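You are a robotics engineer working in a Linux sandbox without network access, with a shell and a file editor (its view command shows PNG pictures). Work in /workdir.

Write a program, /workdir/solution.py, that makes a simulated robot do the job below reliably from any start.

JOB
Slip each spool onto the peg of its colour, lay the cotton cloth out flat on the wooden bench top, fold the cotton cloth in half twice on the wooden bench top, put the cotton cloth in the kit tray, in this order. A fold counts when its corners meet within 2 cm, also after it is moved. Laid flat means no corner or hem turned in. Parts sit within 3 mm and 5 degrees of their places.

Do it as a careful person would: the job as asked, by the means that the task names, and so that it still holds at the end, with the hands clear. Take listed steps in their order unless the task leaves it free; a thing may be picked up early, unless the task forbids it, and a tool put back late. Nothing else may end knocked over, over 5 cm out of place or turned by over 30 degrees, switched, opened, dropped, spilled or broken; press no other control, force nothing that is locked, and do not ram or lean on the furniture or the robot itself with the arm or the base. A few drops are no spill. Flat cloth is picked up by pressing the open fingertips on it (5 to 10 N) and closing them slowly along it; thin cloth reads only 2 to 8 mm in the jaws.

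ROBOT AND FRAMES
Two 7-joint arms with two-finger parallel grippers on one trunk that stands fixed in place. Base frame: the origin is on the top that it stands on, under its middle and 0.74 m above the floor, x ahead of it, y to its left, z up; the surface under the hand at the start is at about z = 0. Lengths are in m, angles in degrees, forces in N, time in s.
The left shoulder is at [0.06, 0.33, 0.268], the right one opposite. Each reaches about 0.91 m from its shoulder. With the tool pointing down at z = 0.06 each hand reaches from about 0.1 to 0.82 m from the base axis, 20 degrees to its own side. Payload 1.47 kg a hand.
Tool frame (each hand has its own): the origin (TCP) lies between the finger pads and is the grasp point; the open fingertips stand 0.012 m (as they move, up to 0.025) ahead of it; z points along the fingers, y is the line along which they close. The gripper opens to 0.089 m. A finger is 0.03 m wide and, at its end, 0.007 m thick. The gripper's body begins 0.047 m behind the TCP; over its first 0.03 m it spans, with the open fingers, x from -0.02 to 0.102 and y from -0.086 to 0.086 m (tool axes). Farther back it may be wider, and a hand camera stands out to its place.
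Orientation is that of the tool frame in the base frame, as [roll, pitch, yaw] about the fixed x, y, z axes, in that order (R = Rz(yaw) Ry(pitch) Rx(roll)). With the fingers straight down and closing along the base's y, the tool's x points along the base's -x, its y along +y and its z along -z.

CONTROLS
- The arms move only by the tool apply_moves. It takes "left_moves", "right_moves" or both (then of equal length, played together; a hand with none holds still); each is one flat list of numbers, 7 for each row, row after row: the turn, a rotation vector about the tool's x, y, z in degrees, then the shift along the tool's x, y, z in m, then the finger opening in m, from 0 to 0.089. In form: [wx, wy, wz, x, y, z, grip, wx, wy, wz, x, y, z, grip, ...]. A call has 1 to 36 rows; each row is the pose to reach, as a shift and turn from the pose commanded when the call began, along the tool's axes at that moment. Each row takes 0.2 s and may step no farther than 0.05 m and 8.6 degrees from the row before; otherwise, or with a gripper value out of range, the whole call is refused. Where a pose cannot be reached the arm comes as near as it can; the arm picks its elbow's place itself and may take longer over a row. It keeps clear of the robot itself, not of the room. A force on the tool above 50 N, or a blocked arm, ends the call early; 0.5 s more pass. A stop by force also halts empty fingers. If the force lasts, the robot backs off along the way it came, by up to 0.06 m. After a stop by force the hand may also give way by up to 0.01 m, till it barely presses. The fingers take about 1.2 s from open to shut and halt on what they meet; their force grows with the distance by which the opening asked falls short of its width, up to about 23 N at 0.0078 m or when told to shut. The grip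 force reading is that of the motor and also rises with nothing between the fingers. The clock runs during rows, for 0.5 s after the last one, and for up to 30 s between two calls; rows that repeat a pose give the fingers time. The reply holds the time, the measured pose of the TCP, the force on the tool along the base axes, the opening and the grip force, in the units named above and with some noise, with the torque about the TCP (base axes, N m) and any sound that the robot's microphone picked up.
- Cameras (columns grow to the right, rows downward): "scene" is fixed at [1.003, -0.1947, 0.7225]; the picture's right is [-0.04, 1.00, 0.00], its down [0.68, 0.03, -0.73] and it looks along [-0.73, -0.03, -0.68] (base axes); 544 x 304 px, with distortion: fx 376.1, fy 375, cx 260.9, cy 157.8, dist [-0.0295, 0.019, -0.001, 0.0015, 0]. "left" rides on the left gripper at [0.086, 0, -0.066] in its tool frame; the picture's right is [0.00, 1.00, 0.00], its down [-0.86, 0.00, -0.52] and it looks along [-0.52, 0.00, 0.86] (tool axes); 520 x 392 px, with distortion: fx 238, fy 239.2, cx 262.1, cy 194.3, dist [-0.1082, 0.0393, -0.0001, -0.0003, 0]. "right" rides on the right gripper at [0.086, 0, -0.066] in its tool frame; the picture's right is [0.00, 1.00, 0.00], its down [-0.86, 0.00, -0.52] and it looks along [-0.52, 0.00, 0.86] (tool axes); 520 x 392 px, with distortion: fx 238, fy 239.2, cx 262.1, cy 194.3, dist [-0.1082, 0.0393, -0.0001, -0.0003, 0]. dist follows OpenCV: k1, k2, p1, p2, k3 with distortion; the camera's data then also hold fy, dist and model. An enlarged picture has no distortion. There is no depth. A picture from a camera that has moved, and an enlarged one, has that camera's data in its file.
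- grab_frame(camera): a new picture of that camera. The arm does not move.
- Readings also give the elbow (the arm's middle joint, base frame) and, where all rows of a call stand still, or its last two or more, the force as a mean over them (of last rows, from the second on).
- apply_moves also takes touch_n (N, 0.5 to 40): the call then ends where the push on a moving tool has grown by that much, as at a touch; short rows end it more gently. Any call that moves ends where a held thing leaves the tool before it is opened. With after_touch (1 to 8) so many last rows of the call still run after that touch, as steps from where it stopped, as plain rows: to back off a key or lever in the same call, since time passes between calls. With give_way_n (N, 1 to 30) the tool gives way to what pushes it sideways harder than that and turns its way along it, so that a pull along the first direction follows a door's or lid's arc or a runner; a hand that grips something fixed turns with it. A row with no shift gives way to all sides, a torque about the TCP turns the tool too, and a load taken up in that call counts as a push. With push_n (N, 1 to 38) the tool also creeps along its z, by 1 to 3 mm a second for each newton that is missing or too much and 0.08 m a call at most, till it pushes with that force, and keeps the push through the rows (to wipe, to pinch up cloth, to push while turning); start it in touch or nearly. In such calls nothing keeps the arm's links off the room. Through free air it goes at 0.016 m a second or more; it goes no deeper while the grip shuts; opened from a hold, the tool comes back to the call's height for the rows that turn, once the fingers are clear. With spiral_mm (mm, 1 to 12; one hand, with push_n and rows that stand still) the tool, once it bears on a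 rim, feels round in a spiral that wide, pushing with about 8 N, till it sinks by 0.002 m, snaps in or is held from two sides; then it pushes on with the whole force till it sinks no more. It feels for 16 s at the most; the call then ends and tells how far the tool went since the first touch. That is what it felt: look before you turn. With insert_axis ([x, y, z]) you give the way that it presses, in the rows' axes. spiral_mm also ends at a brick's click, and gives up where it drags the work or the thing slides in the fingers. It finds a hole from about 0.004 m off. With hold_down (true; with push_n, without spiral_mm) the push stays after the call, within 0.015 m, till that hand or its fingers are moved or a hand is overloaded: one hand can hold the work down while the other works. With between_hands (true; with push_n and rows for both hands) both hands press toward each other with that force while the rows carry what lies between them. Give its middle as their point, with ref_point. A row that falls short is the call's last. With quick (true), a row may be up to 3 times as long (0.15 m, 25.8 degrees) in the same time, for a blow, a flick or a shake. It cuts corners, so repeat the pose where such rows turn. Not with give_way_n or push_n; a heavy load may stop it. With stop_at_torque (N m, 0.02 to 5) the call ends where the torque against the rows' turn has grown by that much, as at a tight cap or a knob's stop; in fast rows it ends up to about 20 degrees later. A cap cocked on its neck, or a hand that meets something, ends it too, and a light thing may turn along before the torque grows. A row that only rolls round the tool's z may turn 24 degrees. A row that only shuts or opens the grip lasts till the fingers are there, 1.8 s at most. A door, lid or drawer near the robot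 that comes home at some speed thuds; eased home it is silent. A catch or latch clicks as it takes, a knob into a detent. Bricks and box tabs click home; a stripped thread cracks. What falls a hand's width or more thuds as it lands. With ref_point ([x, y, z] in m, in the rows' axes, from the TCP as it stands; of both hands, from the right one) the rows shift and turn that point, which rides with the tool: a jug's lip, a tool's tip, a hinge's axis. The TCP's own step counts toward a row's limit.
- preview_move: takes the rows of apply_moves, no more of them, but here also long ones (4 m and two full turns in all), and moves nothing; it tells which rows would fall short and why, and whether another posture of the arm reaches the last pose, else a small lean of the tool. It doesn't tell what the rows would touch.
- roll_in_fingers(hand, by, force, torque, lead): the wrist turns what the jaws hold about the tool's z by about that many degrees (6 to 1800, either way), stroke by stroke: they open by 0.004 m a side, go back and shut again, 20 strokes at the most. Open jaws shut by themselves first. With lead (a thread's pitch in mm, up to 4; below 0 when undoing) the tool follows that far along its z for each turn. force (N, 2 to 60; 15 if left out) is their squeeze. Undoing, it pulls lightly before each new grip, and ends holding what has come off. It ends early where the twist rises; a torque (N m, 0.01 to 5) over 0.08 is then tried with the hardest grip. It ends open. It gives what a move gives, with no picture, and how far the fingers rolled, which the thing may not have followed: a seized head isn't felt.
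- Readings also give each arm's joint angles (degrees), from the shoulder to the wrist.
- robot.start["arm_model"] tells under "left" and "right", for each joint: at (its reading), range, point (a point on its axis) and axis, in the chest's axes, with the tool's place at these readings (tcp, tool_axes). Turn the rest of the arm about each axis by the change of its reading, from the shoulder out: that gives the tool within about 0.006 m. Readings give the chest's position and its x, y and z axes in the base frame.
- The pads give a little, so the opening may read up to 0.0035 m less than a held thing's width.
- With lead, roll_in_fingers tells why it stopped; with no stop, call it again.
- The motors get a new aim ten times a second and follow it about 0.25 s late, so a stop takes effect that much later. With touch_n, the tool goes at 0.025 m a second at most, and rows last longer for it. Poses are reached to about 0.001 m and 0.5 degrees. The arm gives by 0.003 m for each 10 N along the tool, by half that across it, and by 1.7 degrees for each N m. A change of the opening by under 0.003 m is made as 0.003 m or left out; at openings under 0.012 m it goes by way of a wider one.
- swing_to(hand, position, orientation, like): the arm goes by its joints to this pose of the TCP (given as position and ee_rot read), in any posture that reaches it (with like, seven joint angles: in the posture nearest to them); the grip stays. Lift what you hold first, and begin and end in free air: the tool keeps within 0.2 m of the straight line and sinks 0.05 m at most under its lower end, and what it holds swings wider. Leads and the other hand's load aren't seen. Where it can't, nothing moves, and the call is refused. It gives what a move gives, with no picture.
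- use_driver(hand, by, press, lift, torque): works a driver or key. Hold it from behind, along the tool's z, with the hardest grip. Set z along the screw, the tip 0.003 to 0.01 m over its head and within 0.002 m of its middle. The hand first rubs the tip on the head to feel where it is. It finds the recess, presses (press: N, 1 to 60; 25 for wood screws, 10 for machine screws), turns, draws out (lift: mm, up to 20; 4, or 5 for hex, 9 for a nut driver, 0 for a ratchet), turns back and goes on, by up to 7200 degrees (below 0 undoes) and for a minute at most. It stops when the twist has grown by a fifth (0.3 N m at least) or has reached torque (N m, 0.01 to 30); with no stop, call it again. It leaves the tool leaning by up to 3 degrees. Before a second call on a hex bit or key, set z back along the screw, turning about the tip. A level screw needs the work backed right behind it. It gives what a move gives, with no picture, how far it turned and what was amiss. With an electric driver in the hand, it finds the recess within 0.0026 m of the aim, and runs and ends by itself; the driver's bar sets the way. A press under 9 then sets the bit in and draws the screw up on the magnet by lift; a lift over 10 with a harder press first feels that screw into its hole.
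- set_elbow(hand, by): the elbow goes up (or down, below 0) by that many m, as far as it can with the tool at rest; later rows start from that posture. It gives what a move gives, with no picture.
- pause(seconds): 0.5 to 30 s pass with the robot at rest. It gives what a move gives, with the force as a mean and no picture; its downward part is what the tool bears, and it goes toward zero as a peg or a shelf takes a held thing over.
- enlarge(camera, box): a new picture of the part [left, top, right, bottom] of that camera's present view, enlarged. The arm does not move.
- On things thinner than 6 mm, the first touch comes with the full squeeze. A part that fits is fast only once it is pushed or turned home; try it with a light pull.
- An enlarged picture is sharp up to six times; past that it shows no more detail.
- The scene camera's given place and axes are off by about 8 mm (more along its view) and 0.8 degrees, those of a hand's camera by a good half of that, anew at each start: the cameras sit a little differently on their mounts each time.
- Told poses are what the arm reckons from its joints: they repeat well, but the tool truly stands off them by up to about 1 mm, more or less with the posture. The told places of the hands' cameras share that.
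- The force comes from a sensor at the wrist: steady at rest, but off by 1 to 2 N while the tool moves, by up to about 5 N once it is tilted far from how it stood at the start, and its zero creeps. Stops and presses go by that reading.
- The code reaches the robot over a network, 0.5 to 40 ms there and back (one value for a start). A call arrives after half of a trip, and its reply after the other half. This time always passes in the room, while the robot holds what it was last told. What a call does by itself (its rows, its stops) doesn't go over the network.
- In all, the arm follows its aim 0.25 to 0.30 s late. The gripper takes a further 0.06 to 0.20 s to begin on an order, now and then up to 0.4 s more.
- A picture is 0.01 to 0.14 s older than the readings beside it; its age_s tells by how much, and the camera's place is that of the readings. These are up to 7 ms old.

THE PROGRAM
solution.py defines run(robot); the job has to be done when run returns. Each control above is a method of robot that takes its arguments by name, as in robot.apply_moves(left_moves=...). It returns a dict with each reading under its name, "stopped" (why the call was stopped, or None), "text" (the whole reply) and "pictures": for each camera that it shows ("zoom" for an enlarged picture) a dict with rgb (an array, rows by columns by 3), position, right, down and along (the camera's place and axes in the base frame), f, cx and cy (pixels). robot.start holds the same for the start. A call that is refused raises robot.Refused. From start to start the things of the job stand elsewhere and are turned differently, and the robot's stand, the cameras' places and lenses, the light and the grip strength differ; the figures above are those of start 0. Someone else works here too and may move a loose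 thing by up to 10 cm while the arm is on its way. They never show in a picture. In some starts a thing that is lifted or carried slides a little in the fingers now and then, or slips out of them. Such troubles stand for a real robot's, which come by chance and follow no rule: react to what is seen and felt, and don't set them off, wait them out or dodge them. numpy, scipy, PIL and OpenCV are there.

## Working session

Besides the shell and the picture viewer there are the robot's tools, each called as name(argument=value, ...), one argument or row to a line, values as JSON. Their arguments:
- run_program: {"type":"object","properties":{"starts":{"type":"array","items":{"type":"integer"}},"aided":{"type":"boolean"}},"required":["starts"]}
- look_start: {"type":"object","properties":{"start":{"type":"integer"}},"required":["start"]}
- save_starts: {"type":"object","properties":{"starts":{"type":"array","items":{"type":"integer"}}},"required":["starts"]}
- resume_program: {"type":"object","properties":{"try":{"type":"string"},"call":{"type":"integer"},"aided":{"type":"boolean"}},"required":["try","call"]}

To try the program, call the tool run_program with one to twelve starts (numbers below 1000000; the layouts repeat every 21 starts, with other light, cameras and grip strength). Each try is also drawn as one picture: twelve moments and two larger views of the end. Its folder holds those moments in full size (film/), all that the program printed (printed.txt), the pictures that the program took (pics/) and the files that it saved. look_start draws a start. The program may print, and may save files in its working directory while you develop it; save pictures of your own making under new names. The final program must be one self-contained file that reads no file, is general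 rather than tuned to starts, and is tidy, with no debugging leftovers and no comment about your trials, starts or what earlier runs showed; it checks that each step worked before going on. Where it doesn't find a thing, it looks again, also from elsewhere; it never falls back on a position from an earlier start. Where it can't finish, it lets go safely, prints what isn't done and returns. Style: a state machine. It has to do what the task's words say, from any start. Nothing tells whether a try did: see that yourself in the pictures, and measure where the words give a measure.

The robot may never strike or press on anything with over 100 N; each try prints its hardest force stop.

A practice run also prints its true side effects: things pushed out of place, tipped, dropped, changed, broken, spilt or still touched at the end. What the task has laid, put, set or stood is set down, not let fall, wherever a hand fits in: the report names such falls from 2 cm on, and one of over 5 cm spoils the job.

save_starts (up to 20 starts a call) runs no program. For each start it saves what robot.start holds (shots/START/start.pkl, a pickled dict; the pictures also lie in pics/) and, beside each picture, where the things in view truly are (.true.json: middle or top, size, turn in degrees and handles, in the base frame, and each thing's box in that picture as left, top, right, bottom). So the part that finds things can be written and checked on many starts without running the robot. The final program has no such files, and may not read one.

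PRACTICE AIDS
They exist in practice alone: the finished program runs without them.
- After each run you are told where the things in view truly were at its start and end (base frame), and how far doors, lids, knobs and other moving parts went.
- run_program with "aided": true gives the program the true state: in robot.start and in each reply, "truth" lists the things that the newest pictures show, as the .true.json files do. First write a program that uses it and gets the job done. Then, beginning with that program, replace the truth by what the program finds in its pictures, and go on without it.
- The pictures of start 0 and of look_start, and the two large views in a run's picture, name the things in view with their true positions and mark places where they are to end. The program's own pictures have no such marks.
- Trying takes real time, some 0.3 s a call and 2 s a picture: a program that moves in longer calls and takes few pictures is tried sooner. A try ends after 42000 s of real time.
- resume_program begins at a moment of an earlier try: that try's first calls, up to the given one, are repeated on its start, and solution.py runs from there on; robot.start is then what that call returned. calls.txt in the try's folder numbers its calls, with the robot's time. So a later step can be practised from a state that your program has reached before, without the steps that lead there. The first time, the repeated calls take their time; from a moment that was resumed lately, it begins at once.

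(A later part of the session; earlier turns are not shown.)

```bash
cd /workdir; for s in 64 67 72 75 66 73 65 80 78 68; do echo "=== $s"; grep -E "^(SEEN|TRUE inspect|PINCH|FIRST|CLAMP|STOW)" runs/037_start$s/log.txt | awk '/-> fold_once/{p=1} p' | cut -c1-230 | head -${N:-22}; done
```

```text
=== 64
SEEN inspect0 area 0.985 cut 0 ('corners', [[608, -228], [605, 125], [252, 128], [254, -222]], 'sides', [354, 353, 353, 349], 'gaps', [3, 6, 1, 1]) -> fold_once
TRUE inspect0 call 134 [[252, 130, 1], [255, -220, 8], [610, -227, 1], [605, 122, 1]] open 1.0 top 0.008 spread [350, 506]
PINCH ({'left': ([429, 110], 90, [-0.0, 0.0]), 'right': ([431, -209], 270, [0.0, -0.0])}, [(0.002, 27.9), (0.0024, 4.0)])
FIRST [429, -60]
SEEN inspect1 area 0.495 cut 0 ('corners', [[607, -147], [605, 29], [255, 31], [249, -145]], 'sides', [358, 176, 351, 176], 'gaps', [3, 2, 1, 0]) -> bring_out
TRUE inspect1 call 146 [[252, -144, 17], [601, -146, 10], [610, -145, 1], [264, -133, 9]] open 0.5 top 0.017 spread [18, 358]
SEEN inspect1 area 0.49 cut 0 ('corners', [[638, -147], [644, 29], [291, 33], [285, -142]], 'sides', [353, 176, 353, 174], 'gaps', [2, 5, 1, 1]) -> fold_twice
TRUE inspect1 call 153 [[289, -142, 17], [638, -146, 10], [645, -146, -8], [300, -131, 9]] open 0.5 top 0.017 spread [19, 357]
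CLAMP (True, {'right': [643, -147], 'left': [644, 29]}, [(0.0024, 28.4), (0.0024, 28.2)])
SEEN inspect2 area 0.242 cut 0 ('corners', [[454, -147], [455, 32], [284, 32], [281, -142]], 'sides', [174, 179, 171, 173], 'gaps', [3, 1, 2, 2]) -> turn_round
TRUE inspect2 call 168 [[288, -145, 1], [287, -144, 1], [282, -142, 2], [304, -129, 2]] open 0.27 top 0.018 spread [5, 26]
SEEN inspect2 area 0.248 cut 0 ('corners', [[600, -147], [611, 27], [435, 42], [423, -136]], 'sides', [177, 174, 177, 179], 'gaps', [1, 0, 2, 2]) -> bring_out
TRUE inspect2 call 177 [[612, 29, 1], [612, 28, 2], [614, 28, 2], [595, 14, 2]] open 0.26 top 0.016 spread [2, 24]
SEEN inspect2 area 0.245 cut 0 ('corners', [[642, -143], [642, 30], [470, 35], [465, -144]], 'sides', [177, 173, 172, 179], 'gaps', [3, 1, 2, 2]) -> stow
TRUE inspect2 call 184 [[644, 33, -5], [644, 32, -4], [646, 32, -4], [628, 17, 0]] open 0.26 top 0.016 spread [2, 24]
CLAMP (True, {'right': [642, -143], 'left': [647, 30]}, [(0.0032, 28.7), (0.0036, 28.2)])
STOW ([359, 365], 86, [177.0, -3.0, -45.0])
SEEN inspect2 area 0.253 cut 0 ('corners', [[423, 273], [434, 453], [258, 464], [244, 287]], 'sides', [180, 181, 176, 177], 'gaps', [3, 2, 2, 3]) -> finish
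TRUE inspect2 call 198 [[263, 462, 9], [264, 463, 8], [264, 465, 7], [279, 444, 10]] open 0.26 top 0.022 spread [2, 26]
=== 67
SEEN inspect0 area 0.995 cut 0 ('corners', [[608, -221], [608, 134], [250, 133], [251, -216]], 'sides', [357, 355, 358, 349], 'gaps', [6, 5, 0, 1]) -> fold_once
TRUE inspect0 call 126 [[252, 135, 1], [607, 136, 1], [606, -218, 4], [254, -211, 15]] open 1.0 top 0.015 spread [352, 500]
PINCH ({'left': ([429, 118], 90, [-0.0, 0.0]), 'right': ([429, -203], 270, [0.0, -0.0])}, [(0.0024, 7.6), (0.0021, 28.0)])
FIRST [430, -60]
SEEN inspect1 area 0.486 cut 0 ('corners', [[610, -145], [610, 23], [258, 30], [254, -150]], 'sides', [355, 168, 352, 179], 'gaps', [6, 8, 1, 5]) -> bring_out
TRUE inspect1 call 138 [[254, -145, 1], [258, -146, 1], [613, -138, 1], [604, -135, 16]] open 0.49 top 0.016 spread [18, 359]
SEEN inspect1 area 0.485 cut 0 ('corners', [[640, -145], [638, 26], [289, 29], [288, -149]], 'sides', [353, 171, 349, 178], 'gaps', [6, 8, 1, 4]) -> fold_twice
TRUE inspect1 call 145 [[287, -145, 2], [291, -145, 1], [645, -138, -8], [639, -136, 16]] open 0.49 top 0.016 spread [25, 358]
CLAMP (True, {'right': [643, -145], 'left': [642, 26]}, [(0.0021, 28.1), (0.0021, 27.8)])
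SEEN inspect2 area 0.252 cut 0 ('corners', [[458, -150], [459, 29], [280, 31], [280, -146]], 'sides', [177, 179, 179, 177], 'gaps', [0, 2, 6, 5]) -> turn_round
TRUE inspect2 call 159 [[288, -145, 2], [291, -145, 1], [279, -139, 7], [285, -140, 1]] open 0.25 top 0.02 spread [6, 15]
SEEN inspect2 area 0.25 cut 0 ('corners', [[598, -158], [612, 18], [436, 38], [420, -140]], 'sides', [179, 177, 177, 178], 'gaps', [7, 1, 1, 1]) -> bring_out
TRUE inspect2 call 168 [[612, 20, 2], [609, 21, 1], [616, 17, 7], [614, 15, 1]] open 0.26 top 0.018 spread [5, 10]
SEEN inspect2 area 0.247 cut 0 ('corners', [[646, -152], [639, 25], [466, 29], [466, -149]], 'sides', [179, 177, 173, 178], 'gaps', [9, 2, 1, 1]) -> stow
TRUE inspect2 call 175 [[641, 27, -7], [638, 27, -7], [647, 24, -3], [643, 21, -8]] open 0.25 top 0.016 spread [6, 10]
CLAMP (True, {'right': [646, -152], 'left': [643, 25]}, [(0.0033, 28.6), (0.0036, 28.1)])
STOW ([387, 344], 77, [168.0, -9.0, -44.0])
SEEN inspect2 area 0.252 cut 0 ('corners', [[443, 240], [470, 420], [297, 451], [272, 273]], 'sides', [174, 182, 176, 180], 'gaps', [3, 1, 4, 2]) -> finish
TRUE inspect2 call 189 [[307, 450, 12], [311, 450, 12], [300, 448, 7], [300, 446, 13]] open 0.26 top 0.024 spread [6, 12]
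=== 72
SEEN inspect0 area 0.988 cut 0 ('corners', [[608, -257], [606, 98], [250, 102], [255, -246]], 'sides', [353, 355, 356, 348], 'gaps', [5, 2, 1, 0]) -> fold_once
TRUE inspect0 call 119 [[248, 105, 1], [605, 100, 1], [605, -254, 1], [249, -244, 10]] open 0.99 top 0.01 spread [354, 506]
PINCH ({'left': ([428, 84], 91, [-0.0, 0.0]), 'right': ([431, -235], 271, [0.0, -0.0])}, [(0.0024, 6.4), (0.0024, 10.2)])
FIRST [429, -60]
SEEN inspect1 area 0.499 cut 0 ('corners', [[613, -146], [608, 30], [257, 31], [252, -146]], 'sides', [361, 176, 352, 177], 'gaps', [6, 1, 0, 3]) -> bring_out
TRUE inspect1 call 135 [[248, -145, 1], [257, -146, 1], [613, -140, 1], [600, -146, 12]] open 0.51 top 0.014 spread [18, 365]
SEEN inspect1 area 0.494 cut 0 ('corners', [[638, -145], [641, 32], [287, 30], [285, -145]], 'sides', [353, 177, 354, 175], 'gaps', [2, 1, 1, 2]) -> fold_twice
TRUE inspect1 call 142 [[282, -146, 1], [290, -147, 1], [644, -140, -8], [633, -146, 11]] open 0.52 top 0.013 spread [23, 362]
CLAMP (True, {'right': [646, -145], 'left': [641, 32]}, [(0.0021, 27.8), (0.0021, 28.0)])
SEEN inspect2 area 0.25 cut 0 ('corners', [[465, -148], [461, 28], [281, 23], [287, -150]], 'sides', [178, 176, 181, 173], 'gaps', [1, 0, 1, 5]) -> turn_round
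TRUE inspect2 call 156 [[296, -150, 1], [304, -151, 1], [282, -144, 7], [289, -147, 1]] open 0.26 top 0.018 spread [8, 24]
SEEN inspect2 area 0.246 cut 0 ('corners', [[607, -154], [623, 18], [448, 38], [430, -138]], 'sides', [178, 172, 177, 176], 'gaps', [1, 3, 0, 0]) -> bring_out
TRUE inspect2 call 165 [[616, 20, 1], [609, 22, 1], [626, 14, 6], [624, 16, 1]] open 0.26 top 0.019 spread [7, 19]
SEEN inspect2 area 0.245 cut 0 ('corners', [[643, -147], [640, 25], [465, 28], [465, -147]], 'sides', [179, 172, 176, 175], 'gaps', [1, 4, 1, 1]) -> stow
TRUE inspect2 call 172 [[634, 26, 1], [626, 27, 1], [644, 21, 5], [641, 22, -2]] open 0.25 top 0.019 spread [8, 19]
CLAMP (False, lwall-11)
CLAMP (False, lwall-36)
CLAMP (False, lwall-11)
CLAMP (False, lwall-36)
CLAMP (False, arms(3, 12)8)
CLAMP (False, arms(3, 12)8)
CLAMP (False, l37rim-0)
=== 75
SEEN inspect0 area 0.985 cut 0 ('corners', [[606, -252], [603, 103], [251, 105], [253, -245]], 'sides', [353, 355, 352, 350], 'gaps', [4, 7, 1, 2]) -> fold_once
TRUE inspect0 call 109 [[249, 108, 1], [253, -241, 9], [606, -248, 1], [604, 100, 1]] open 0.99 top 0.009 spread [349, 504]
PINCH ({'left': ([427, 88], 90, [-0.0, 0.0]), 'right': ([429, -233], 270, [0.0, -0.0])}, [(0.0025, 4.4), (0.0025, 6.1)])
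FIRST [430, -60]
SEEN inspect1 area 0.493 cut 0 ('corners', [[607, -145], [606, 31], [250, 31], [250, -142]], 'sides', [357, 177, 357, 173], 'gaps', [6, 2, 14, 1]) -> bring_out
TRUE inspect1 call 121 [[248, -143, 1], [600, -142, 10], [608, -139, 1], [259, -141, 1]] open 0.52 top 0.015 spread [12, 360]
SEEN inspect1 area 0.49 cut 0 ('corners', [[641, -143], [641, 32], [286, 31], [286, -144]], 'sides', [355, 175, 355, 175], 'gaps', [4, 4, 7, 2]) -> fold_twice
TRUE inspect1 call 128 [[285, -145, 1], [638, -140, 9], [643, -137, -8], [296, -143, 1]] open 0.53 top 0.012 spread [18, 358]
CLAMP (True, {'right': [643, -143], 'left': [643, 32]}, [(0.0025, 27.8), (0.0022, 27.8)])
SEEN inspect2 area 0.252 cut 0 ('corners', [[459, -146], [459, 35], [280, 28], [280, -146]], 'sides', [179, 180, 179, 173], 'gaps', [0, 2, 0, 7]) -> turn_round
TRUE inspect2 call 142 [[294, -147, 2], [286, -145, 1], [279, -139, 2], [304, -145, 1]] open 0.26 top 0.019 spread [9, 26]
SEEN inspect2 area 0.251 cut 0 ('corners', [[602, -153], [624, 20], [446, 42], [425, -137]], 'sides', [178, 174, 179, 180], 'gaps', [0, 4, 1, 1]) -> bring_out
TRUE inspect2 call 151 [[613, 24, 2], [621, 21, 1], [624, 17, 3], [603, 24, 1]] open 0.26 top 0.019 spread [9, 22]
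SEEN inspect2 area 0.251 cut 0 ('corners', [[642, -146], [645, 28], [466, 32], [464, -149]], 'sides', [178, 174, 179, 180], 'gaps', [0, 4, 1, 1]) -> stow
TRUE inspect2 call 158 [[635, 32, 1], [643, 29, -1], [646, 26, 2], [625, 30, 1]] open 0.26 top 0.019 spread [9, 21]
CLAMP (True, {'right': [642, -146], 'left': [645, 28]}, [(0.0032, 27.5), (0.0032, 27.5)])
STOW ([388, 276], -100, [170.0, -7.0, -44.0])
SEEN inspect2 area 0.239 cut 0 ('corners', [[431, 170], [465, 347], [298, 379], [273, 199]], 'sides', [161, 180, 170, 181], 'gaps', [1, 2, 2, 0]) -> finish
TRUE inspect2 call 172 [[317, 377, 29], [307, 375, 30], [304, 376, 14], [323, 373, 30]] open 0.24 top 0.031 spread [10, 25]
=== 66
SEEN inspect0 area 0.988 cut 0 ('corners', [[602, -265], [607, 86], [255, 90], [247, -265]], 'sides', [355, 351, 352, 355], 'gaps', [5, 6, 3, 3]) -> fold_once
TRUE inspect0 call 250 [[605, 82, 1], [598, -260, 11], [247, -268, 1], [249, 87, 1]] open 0.99 top 0.011 spread [351, 501]
PINCH ({'left': ([430, 72], 89, [0.0, 0.0]), 'right': ([425, -249], 269, [-0.0, -0.0])}, [(0.002, 19.6), (0.002, 20.1)])
FIRST [430, -60]
SEEN inspect1 area 0.498 cut 0 ('corners', [[611, -148], [607, 28], [255, 32], [247, -142]], 'sides', [364, 177, 353, 174], 'gaps', [4, 2, 1, 9]) -> bring_out
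TRUE inspect1 call 262 [[248, -138, 1], [599, -146, 1], [609, -146, 7], [255, -146, 1]] open 0.51 top 0.009 spread [12, 361]
SEEN inspect1 area 0.497 cut 0 ('corners', [[644, -148], [642, 29], [287, 33], [281, -140]], 'sides', [363, 176, 356, 173], 'gaps', [3, 3, 0, 8]) -> fold_twice
TRUE inspect1 call 269 [[282, -137, 1], [632, -145, -3], [642, -146, 6], [289, -145, 1]] open 0.52 top 0.007 spread [13, 360]
CLAMP (True, {'right': [645, -148], 'left': [642, 29]}, [(0.0025, 20.1), (0.0025, 20.2)])
SEEN inspect2 area 0.245 cut 0 ('corners', [[456, -145], [460, 33], [286, 34], [281, -140]], 'sides', [176, 178, 175, 174], 'gaps', [1, 3, 1, 5]) -> turn_round
TRUE inspect2 call 283 [[282, -137, 1], [289, -138, 9], [279, -138, 1], [289, -145, 1]] open 0.26 top 0.028 spread [11, 13]
SEEN inspect2 area 0.247 cut 0 ('corners', [[618, -151], [621, 25], [442, 25], [444, -151]], 'sides', [174, 176, 179, 176], 'gaps', [2, 5, 2, 1]) -> bring_out
TRUE inspect2 call 292 [[617, 20, 1], [601, 24, 9], [620, 21, 1], [611, 28, 1]] open 0.27 top 0.026 spread [10, 21]
SEEN inspect2 area 0.245 cut 0 ('corners', [[639, -148], [645, 27], [468, 27], [468, -150]], 'sides', [172, 176, 178, 177], 'gaps', [0, 5, 1, 2]) -> stow
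TRUE inspect2 call 299 [[640, 22, -7], [626, 25, 9], [644, 23, 0], [635, 29, 0]] open 0.26 top 0.026 spread [11, 21]
CLAMP (True, {'right': [642, -148], 'left': [647, 27]}, [(0.0039, 20.7), (0.0031, 20.2)])
STOW ([321, 334], 67, [157.0, -18.0, -42.0])
=== 73
SEEN inspect0 area 0.982 cut 0 ('corners', [[608, -319], [604, 32], [251, 39], [256, -312]], 'sides', [352, 351, 353, 351], 'gaps', [3, 4, 0, 3]) -> fold_once
TRUE inspect0 call 135 [[250, 40, 1], [253, -312, 1], [610, -318, 1], [601, 27, 13]] open 1.0 top 0.013 spread [351, 508]
PINCH ({'left': ([428, 20], 91, [-0.0, 0.0]), 'right': ([432, -300], 271, [0.0, -0.0])}, [(0.002, 28.4), (0.002, 27.8)])
FIRST [430, -75]
SEEN inspect1 area 0.496 cut 0 ('corners', [[609, -160], [606, 15], [254, 18], [250, -158]], 'sides', [359, 175, 352, 176], 'gaps', [2, 1, 2, 0]) -> bring_out
TRUE inspect1 call 151 [[249, -160, 4], [602, -162, 6], [611, -161, 1], [256, -157, 1]] open 0.51 top 0.006 spread [10, 362]
SEEN inspect1 area 0.498 cut 0 ('corners', [[637, -159], [635, 17], [278, 15], [278, -159]], 'sides', [359, 176, 357, 174], 'gaps', [2, 2, 2, 1]) -> bring_out
TRUE inspect1 call 158 [[277, -163, 4], [630, -161, 6], [639, -160, 1], [284, -159, 1]] open 0.5 top 0.006 spread [10, 362]
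SEEN inspect1 area 0.49 cut 0 ('corners', [[637, -158], [643, 17], [287, 17], [285, -157]], 'sides', [352, 175, 356, 174], 'gaps', [1, 5, 2, 0]) -> fold_twice
TRUE inspect1 call 165 [[285, -161, 4], [637, -161, 5], [643, -160, -8], [292, -158, 1]] open 0.5 top 0.006 spread [14, 358]
CLAMP (True, {'right': [644, -158], 'left': [643, 17]}, [(0.0024, 28.0), (0.0024, 28.1)])
SEEN inspect2 area 0.245 cut 0 ('corners', [[452, -159], [456, 21], [283, 16], [278, -158]], 'sides', [174, 180, 174, 174], 'gaps', [1, 2, 1, 4]) -> turn_round
TRUE inspect2 call 179 [[285, -161, 1], [289, -159, 2], [280, -156, 4], [292, -158, 1]] open 0.25 top 0.023 spread [5, 13]
SEEN inspect2 area 0.248 cut 0 ('corners', [[608, -174], [624, 3], [447, 15], [434, -161]], 'sides', [175, 177, 178, 177], 'gaps', [1, 2, 2, 1]) -> bring_out
TRUE inspect2 call 188 [[627, 1, 1], [622, 0, 3], [621, 3, 3], [620, -1, 1]] open 0.26 top 0.014 spread [3, 7]
SEEN inspect2 area 0.247 cut 0 ('corners', [[641, -169], [643, 7], [468, 9], [465, -168]], 'sides', [176, 177, 175, 178], 'gaps', [2, 1, 2, 2]) -> stow
TRUE inspect2 call 195 [[647, 7, -3], [643, 5, 1], [642, 8, 1], [638, 2, -9]] open 0.24 top 0.014 spread [6, 12]
CLAMP (True, {'right': [641, -169], 'left': [643, 7]}, [(0.0036, 27.5), (0.0032, 28.1)])
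STOW ([393, 285], -20, [160.0, -16.0, -42.0])
SEEN inspect2 area 0.249 cut 0 ('corners', [[427, 174], [488, 345], [324, 404], [264, 238]], 'sides', [176, 182, 175, 176], 'gaps', [2, 2, 1, 1]) -> finish
TRUE inspect2 call 209 [[325, 404, 9], [327, 402, 8], [326, 405, 7], [330, 397, 16]] open 0.26 top 0.021 spread [3, 13]
=== 65
SEEN inspect0 area 0.988 cut 0 ('corners', [[607, -255], [606, 98], [251, 103], [252, -247]], 'sides', [355, 352, 355, 350], 'gaps', [5, 3, 2, 2]) -> fold_once
TRUE inspect0 call 135 [[249, 104, 1], [248, -244, 4], [604, -252, 1], [605, 100, 1]] open 0.99 top 0.007 spread [352, 503]
PINCH ({'left': ([428, 85], 90, [-0.0, 0.0]), 'right': ([429, -235], 270, [0.0, -0.0])}, [(0.0025, 3.2), (0.0025, 5.4)])
FIRST [429, -60]
SEEN inspect1 area 0.492 cut 0 ('corners', [[611, -148], [604, 26], [256, 26], [252, -151]], 'sides', [359, 175, 347, 177], 'gaps', [5, 2, 1, 4]) -> bring_out
TRUE inspect1 call 151 [[251, -147, 4], [604, -145, 7], [610, -144, 5], [254, -145, 3]] open 0.5 top 0.007 spread [6, 359]
SEEN inspect1 area 0.491 cut 0 ('corners', [[641, -148], [641, 27], [288, 30], [286, -145]], 'sides', [355, 175, 353, 175], 'gaps', [3, 1, 2, 2]) -> fold_twice
TRUE inspect1 call 158 [[285, -144, 4], [638, -146, 6], [643, -145, -4], [289, -143, 3]] open 0.51 top 0.006 spread [11, 358]
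CLAMP (True, {'right': [645, -148], 'left': [641, 27]}, [(0.0019, 27.7), (0.0019, 28.0)])
SEEN inspect2 area 0.25 cut 0 ('corners', [[461, -150], [464, 30], [286, 29], [284, -145]], 'sides', [177, 180, 178, 173], 'gaps', [1, 2, 1, 5]) -> turn_round
TRUE inspect2 call 172 [[289, -146, 2], [288, -143, 2], [282, -140, 2], [293, -144, 1]] open 0.27 top 0.019 spread [5, 12]
SEEN inspect2 area 0.251 cut 0 ('corners', [[607, -152], [619, 21], [441, 38], [429, -142]], 'sides', [178, 173, 178, 181], 'gaps', [1, 3, 2, 2]) -> bring_out
TRUE inspect2 call 181 [[614, 24, 2], [615, 22, 2], [618, 20, 2], [611, 23, 1]] open 0.26 top 0.018 spread [3, 8]
SEEN inspect2 area 0.251 cut 0 ('corners', [[645, -146], [643, 28], [466, 31], [466, -150]], 'sides', [179, 173, 178, 181], 'gaps', [0, 3, 2, 2]) -> stow
TRUE inspect2 call 188 [[638, 30, 0], [640, 28, 1], [643, 26, 1], [635, 29, 0]] open 0.24 top 0.018 spread [3, 9]
CLAMP (True, {'right': [645, -146], 'left': [644, 28]}, [(0.0031, 27.8), (0.0031, 27.7)])
STOW ([464, 350], -5, [175.0, -4.0, -45.0])
SEEN inspect2 area 0.252 cut 0 ('corners', [[531, 253], [550, 435], [372, 446], [357, 270]], 'sides', [175, 183, 179, 176], 'gaps', [1, 2, 2, 1]) -> finish
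TRUE inspect2 call 202 [[376, 443, 9], [373, 443, 8], [372, 443, 7], [380, 443, 10]] open 0.26 top 0.021 spread [3, 9]
=== 80
SEEN inspect0 area 0.98 cut 0 ('corners', [[602, -248], [604, 106], [250, 108], [250, -239]], 'sides', [353, 353, 354, 347], 'gaps', [3, 2, 1, 3]) -> fold_once
TRUE inspect0 call 122 [[250, 113, 1], [607, 106, 1], [603, -245, 3], [250, -239, 1]] open 0.98 top 0.007 spread [352, 503]
PINCH ({'left': ([427, 91], 90, [0.0, 0.0]), 'right': ([426, -227], 270, [-0.0, -0.0])}, [(0.0023, 5.4), (0.0023, 4.0)])
FIRST [430, -60]
SEEN inspect1 area 0.492 cut 0 ('corners', [[607, -149], [604, 27], [254, 30], [252, -147]], 'sides', [355, 176, 350, 177], 'gaps', [4, 1, 1, 2]) -> bring_out
TRUE inspect1 call 138 [[250, -145, 2], [252, -145, 1], [607, -147, 1], [603, -144, 3]] open 0.5 top 0.01 spread [5, 357]
SEEN inspect1 area 0.487 cut 0 ('corners', [[640, -146], [641, 30], [288, 27], [292, -148]], 'sides', [348, 176, 352, 175], 'gaps', [4, 6, 2, 1]) -> fold_twice
TRUE inspect1 call 145 [[290, -148, 2], [291, -148, 1], [641, -145, -12], [641, -143, -1]] open 0.5 top 0.008 spread [11, 351]
CLAMP (True, {'right': [647, -146], 'left': [641, 30]}, [(0.0023, 24.8), (0.0021, 24.7)])
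SEEN inspect2 area 0.25 cut 0 ('corners', [[466, -147], [461, 31], [281, 26], [289, -147]], 'sides', [178, 179, 180, 173], 'gaps', [1, 2, 2, 1]) -> turn_round
TRUE inspect2 call 159 [[290, -148, 2], [291, -148, 1], [288, -147, 7], [292, -148, 3]] open 0.26 top 0.016 spread [2, 7]
SEEN inspect2 area 0.252 cut 0 ('corners', [[614, -144], [608, 29], [430, 32], [433, -147]], 'sides', [181, 174, 178, 180], 'gaps', [3, 2, 2, 1]) -> bring_out
TRUE inspect2 call 168 [[609, 31, 1], [608, 31, 1], [610, 31, 8], [606, 31, 3]] open 0.27 top 0.014 spread [3, 7]
SEEN inspect2 area 0.246 cut 0 ('corners', [[646, -142], [642, 29], [466, 34], [466, -143]], 'sides', [179, 171, 176, 177], 'gaps', [2, 1, 2, 1]) -> stow
TRUE inspect2 call 175 [[643, 31, -6], [642, 31, -6], [645, 31, 1], [642, 31, -1]] open 0.26 top 0.014 spread [4, 8]
CLAMP (True, {'right': [647, -142], 'left': [643, 29]}, [(0.0031, 24.4), (0.0031, 24.8)])
STOW ([319, 275], 92, [-178.0, 2.0, -45.0])
SEEN inspect2 area 0.251 cut 0 ('corners', [[394, 185], [390, 367], [216, 359], [215, 184]], 'sides', [179, 182, 174, 175], 'gaps', [2, 2, 0, 2]) -> finish
TRUE inspect2 call 190 [[216, 357, 8], [215, 354, 9], [215, 358, 7], [214, 357, 7]] open 0.25 top 0.021 spread [2, 4]
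=== 78
SEEN inspect0 area 0.989 cut 0 ('corners', [[558, -295], [556, 58], [203, 64], [202, -287]], 'sides', [355, 353, 353, 351], 'gaps', [5, 2, 1, 2]) -> fold_once
TRUE inspect0 call 171 [[202, 64, 1], [205, -292, 3], [559, -295, 1], [558, 57, 1]] open 1.0 top 0.005 spread [354, 506]
PINCH ({'left': ([379, 45], 90, [-0.0, 0.0]), 'right': ([380, -275], 90, [-0.0, 0.0])}, [(0.0023, 4.4), (0.0023, 8.4)])
FIRST [380, -120]
SEEN inspect1 area 0.495 cut 0 ('corners', [[570, -184], [554, -9], [202, -31], [209, -205]], 'sides', [361, 176, 353, 175], 'gaps', [5, 13, 1, 1]) -> bring_out
TRUE inspect1 call 187 [[209, -209, 2], [564, -183, 4], [571, -183, 2], [216, -208, 1]] open 0.51 top 0.017 spread [7, 363]
SEEN inspect1 area 0.49 cut 0 ('corners', [[586, -187], [591, -11], [234, -14], [235, -189]], 'sides', [351, 176, 357, 174], 'gaps', [3, 15, 2, 0]) -> haul
TRUE inspect1 call 195 [[234, -193, 2], [590, -186, 4], [595, -187, -4], [242, -192, 1]] open 0.52 top 0.017 spread [9, 361]
SEEN inspect0 area 0.496 cut 0 ('corners', [[563, -178], [556, -3], [199, -14], [203, -189]], 'sides', [360, 175, 357, 175], 'gaps', [3, 14, 2, 0]) -> spread
TRUE inspect0 call 207 [[204, -193, 2], [559, -178, 4], [565, -178, 2], [211, -193, 1]] open 0.51 top 0.017 spread [7, 361]
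PINCH ({'left': ([265, -114], -179, [-0.0, -0.0]), 'right': ([495, -110], -179, [-0.0, -0.0])}, [(0.0016, 22.2), (0.0021, 21.9)])
SEEN inspect0 area 0.44 cut 0 ('corners', [[528, -290], [495, 56], [342, 38], [364, -313]], 'sides', [166, 347, 154, 351], 'gaps', [4, 11, 2, 4]) -> spread
TRUE inspect0 call 226 [[420, 39, 4], [444, -288, 13], [366, -311, 5], [343, 37, 1]] open 0.45 top 0.03 spread [82, 354]
PINCH ({'left': ([374, 27], 95, [-0.0, 0.0]), 'right': ([393, -294], 276, [0.0, -0.0])}, [(0.0023, 5.0), (0.0023, 2.4)])
SEEN inspect0 area 0.754 cut 0 ('corners', [[575, -295], [578, 55], [323, 83], [290, -268]], 'sides', [286, 350, 257, 353], 'gaps', [3, 1, 3, 3]) -> haul
TRUE inspect0 call 244 [[326, 83, 1], [294, -271, 3], [577, -304, -68], [582, 43, -96]] open 0.79 top 0.006 spread [294, 466]
SEEN inspect0 area 0.985 cut 0 ('corners', [[556, -271], [551, 81], [199, 81], [202, -271]], 'sides', [353, 352, 352, 352], 'gaps', [0, 3, 1, 2]) -> fold_once
TRUE inspect0 call 257 [[200, 82, 1], [204, -275, 3], [560, -274, 1], [554, 77, 1]] open 0.99 top 0.005 spread [354, 506]
PINCH ({'left': ([375, 65], 91, [-0.0, 0.0]), 'right': ([379, -255], 91, [-0.0, 0.0])}, [(0.0023, 6.1), (0.0023, 2.3)])
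FIRST [380, -120]
SEEN inspect1 area 0.494 cut 0 ('corners', [[557, -206], [557, -30], [205, -27], [200, -202]], 'sides', [356, 176, 352, 176], 'gaps', [3, 1, 1, 2]) -> bring_out
TRUE inspect1 call 273 [[199, -204, 2], [555, -207, 4], [561, -206, 1], [206, -204, 1]] open 0.51 top 0.005 spread [7, 362]
=== 68
SEEN inspect0 area 0.985 cut 0 ('corners', [[606, -237], [606, 115], [251, 120], [249, -226]], 'sides', [357, 352, 355, 346], 'gaps', [2, 4, 1, 2]) -> fold_once
TRUE inspect0 call 161 [[251, -232, 1], [605, -238, 5], [606, 113, 1], [252, 121, 3]] open 0.98 top 0.007 spread [353, 503]
PINCH ({'left': ([428, 102], 90, [0.0, 0.0]), 'right': ([428, -215], 270, [-0.0, -0.0])}, [(0.0019, 27.5), (0.0024, 6.0)])
FIRST [430, -60]
SEEN inspect1 area 0.492 cut 0 ('corners', [[602, -149], [606, 27], [254, 42], [246, -133]], 'sides', [356, 177, 353, 175], 'gaps', [4, 1, 15, 4]) -> spread
TRUE inspect1 call 177 [[602, -148, 2], [603, -148, 1], [248, -132, 3], [247, -122, 6]] open 0.5 top 0.015 spread [10, 357]
PINCH ({'left': ([312, -62], 178, [-0.0, 0.0]), 'right': ([542, -70], 178, [-0.0, 0.0])}, [(0.0019, 27.8), (0.0019, 10.7)])
SEEN inspect0 area 0.594 cut 0 ('corners', [[604, -228], [551, 113], [350, 123], [365, -225]], 'sides', [239, 345, 201, 348], 'gaps', [4, 9, 9, 8]) -> spread
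TRUE inspect0 call 196 [[538, -238, 1], [375, -235, 1], [358, 120, 1], [487, 104, 12]] open 0.61 top 0.038 spread [163, 401]
PINCH ({'left': ([387, 106], 89, [0.0, 0.0]), 'right': ([403, -215], 276, [0.0, -0.0])}, [(0.0019, 27.6), (0.0024, 6.6)])
SEEN inspect0 area 0.687 cut 0 ('corners', [[625, -234], [625, 113], [378, 115], [375, -235]], 'sides', [250, 346, 247, 350], 'gaps', [1, 0, 2, 4]) -> haul
TRUE inspect0 call 214 [[378, -239, 1], [636, -235, -103], [632, 116, -105], [379, 115, 1]] open 0.71 top 0.008 spread [278, 449]
SEEN inspect0 area 0.997 cut 0 ('corners', [[608, -236], [607, 117], [251, 115], [251, -238]], 'sides', [357, 353, 356, 353], 'gaps', [5, 5, 1, 2]) -> fold_once
TRUE inspect0 call 227 [[252, -241, 1], [606, -235, 1], [607, 114, 1], [251, 115, 1]] open 1.0 top 0.007 spread [354, 502]
PINCH ({'left': ([429, 100], 90, [-0.0, 0.0]), 'right': ([430, -221], 270, [0.0, -0.0])}, [(0.0019, 27.7), (0.0019, 27.8)])
FIRST [430, -60]
SEEN inspect1 area 0.496 cut 0 ('corners', [[611, -146], [609, 33], [253, 30], [250, -143]], 'sides', [360, 178, 356, 173], 'gaps', [3, 3, 15, 5]) -> spread
TRUE inspect1 call 239 [[613, -145, 1], [605, -143, 1], [252, -142, 1], [256, -143, 1]] open 0.5 top 0.016 spread [8, 361]
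PINCH ({'left': ([317, -110], -179, [-0.0, -0.0]), 'right': ([547, -108], -179, [-0.0, -0.0])}, [(0.0019, 28.1), (0.0019, 27.8)])
SEEN inspect0 area 0.488 cut 0 None -> spread
TRUE inspect0 call 258 [[519, -213, 29], [510, -259, 1], [296, -12, 1], [538, 103, 2]] open 0.5 top 0.033 spread [268, 363]
PINCH ({'left': ([327, -3], 129, [-0.0, 0.0]), 'right': ([517, -219], 131, [-0.0, 0.0])}, [(0.0024, 5.3), (0.0108, 28.1)])
```

save_starts(
  starts=[63,64,65,66,67,68,70,72,73,75,78,80,40,41,42,43,44,45,46,47],
)

```text
shots/63: start.pkl, pics/000_scene.true.json, pics/000_right.true.json, pics/000_left.true.json
shots/64: start.pkl, pics/000_scene.true.json, pics/000_right.true.json, pics/000_left.true.json
shots/65: start.pkl, pics/000_scene.true.json, pics/000_right.true.json, pics/000_left.true.json
shots/66: start.pkl, pics/000_scene.true.json, pics/000_right.true.json, pics/000_left.true.json
shots/67: start.pkl, pics/000_scene.true.json, pics/000_right.true.json, pics/000_left.true.json
shots/68: start.pkl, pics/000_scene.true.json, pics/000_right.true.json, pics/000_left.true.json
shots/70: start.pkl, pics/000_scene.true.json, pics/000_right.true.json, pics/000_left.true.json
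shots/72: start.pkl, pics/000_scene.true.json, pics/000_right.true.json, pics/000_left.true.json
shots/73: start.pkl, pics/000_scene.true.json, pics/000_right.true.json, pics/000_left.true.json
shots/75: start.pkl, pics/000_scene.true.json, pics/000_right.true.json, pics/000_left.true.json
shots/78: start.pkl, pics/000_scene.true.json, pics/000_right.true.json, pics/000_left.true.json
shots/80: start.pkl, pics/000_scene.true.json, pics/000_right.true.json, pics/000_left.true.json
shots/40: start.pkl, pics/000_scene.true.json, pics/000_right.true.json, pics/000_left.true.json
shots/41: start.pkl, pics/000_scene.true.json, pics/000_right.true.json, pics/000_left.true.json
shots/42: start.pkl, pics/000_scene.true.json, pics/000_right.true.json, pics/000_left.true.json
shots/43: start.pkl, pics/000_scene.true.json, pics/000_right.true.json, pics/000_left.true.json
shots/44: start.pkl, pics/000_scene.true.json, pics/000_right.true.json, pics/000_left.true.json
shots/45: start.pkl, pics/000_scene.true.json, pics/000_right.true.json, pics/000_left.true.json
shots/46: start.pkl, pics/000_scene.true.json, pics/000_right.true.json, pics/000_left.true.json
shots/47: start.pkl, pics/000_scene.true.json, pics/000_right.true.json, pics/000_left.true.json
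```

```bash
cd /workdir/dev; cat top.py; ls ../runs/037_start64 | head -50; HALF=0.21 python3 top.py 037 4 1.0 64:133 67:125 72:118 75:108 64:145 67:137 72:134 75:120
```

```text
# top.py RUN cols scale start:call ...   rectified top views (x up, y left) with true corners
from vis import *
run,cols,sc=sys.argv[1],int(sys.argv[2]),float(sys.argv[3]); ims=[]; half=float(os.environ.get('HALF',0.23))
for a in sys.argv[4:]:
    s,k=a.split(':'); f=glob.glob(f'/workdir/runs/{run}_start{s}/k{int(k):03d}_*.pkl')[0]; v=load(f)
    c=[t for t in v.truth if 'own_corners' in t][0]; C=np.array(c['own_corners']); mid=(C[:,:2].min(0)+C[:,:2].max(0))/2 if c['lies_open']>0.7 else np.array(c['centre'][:2])
    ch=Chart(mid,half,half/230,-90); im=show(v.sample(ch.points,0.003)[0])[::-1].copy()
    for i,p in enumerate(C):
        q=ch.pixel(p[:2]); q=(int(q[0]),int(im.shape[0]-1-q[1])); cv2.circle(im,q,3,(255,0,0),-1); cv2.putText(im,f'{i} z{round(p[2]*1000)}',(q[0]-14,q[1]-6),0,0.42,(200,0,0),1)
    cv2.putText(im,f"{a} open {c['lies_open']} top {c['top_z']}",(3,13),0,0.5,(0,0,0),1); ims.append(im)
montage(ims,cols,sc)
calls.txt
film
film.png
k003_survey_left.pkl
k004_survey_right.pkl
k007_survey_left.pkl
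k008_survey_right.pkl
k011_survey_left.pkl
k012_survey_right.pkl
k014_survey_left.pkl
k015_survey_right.pkl
k018_mount_spools_left.pkl
k021_mount_spools_left.pkl
k026_mount_spools_left.pkl
k032_mount_spools_left.pkl
k037_mount_spools_left.pkl
k043_mount_spools_left.pkl
k048_mount_spools_left.pkl
k055_mount_spools_left.pkl
k065_mount_spools_left.pkl
k067_mount_spools_left.pkl
k083_mount_spools_left.pkl
k085_mount_spools_left.pkl
k090_mount_spools_left.pkl
k096_mount_spools_left.pkl
k102_inspect0_right.pkl
k103_inspect0_left.pkl
k112_hang_scene.pkl
k120_inspect0_right.pkl
k121_inspect0_left.pkl
k133_inspect0_right.pkl
k134_inspect0_left.pkl
k145_inspect1_right.pkl
k146_inspect1_left.pkl
k152_inspect1_right.pkl
k153_inspect1_left.pkl
k167_inspect2_right.pkl
k168_inspect2_left.pkl
k176_inspect2_right.pkl
k177_inspect2_left.pkl
k183_inspect2_right.pkl
k184_inspect2_left.pkl
k197_inspect2_left.pkl
k198_inspect2_left.pkl
log.txt
pics
printed.txt
solution.py
```

View /workdir/dev/v.png

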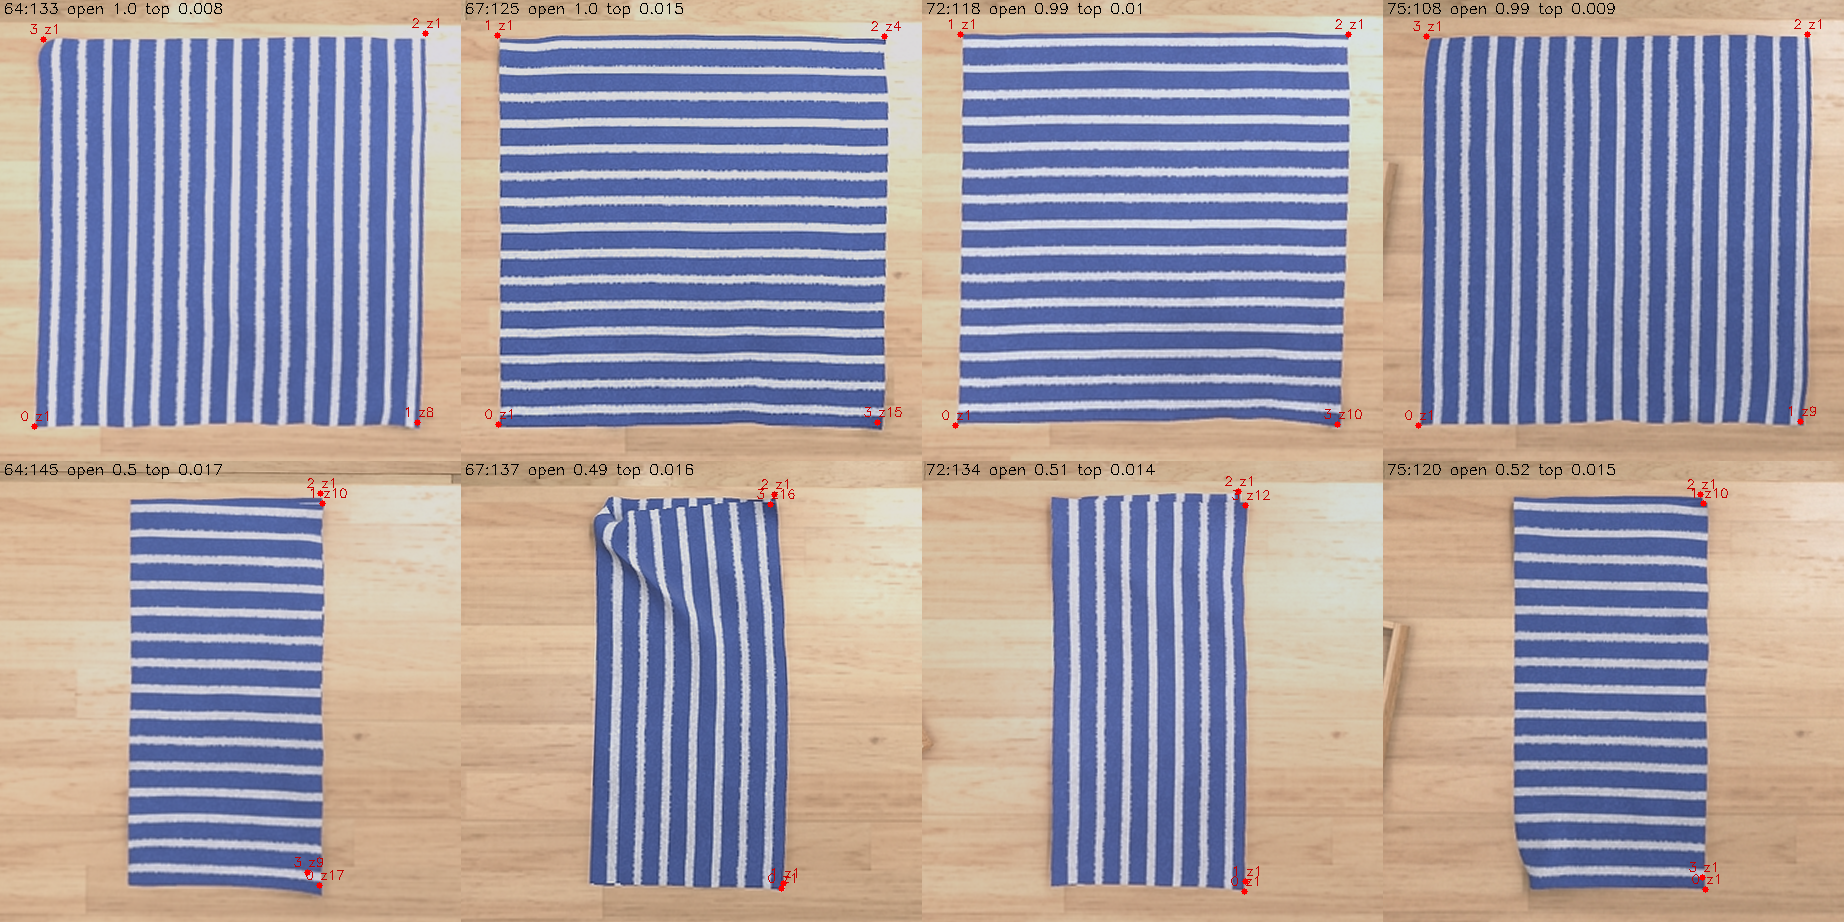

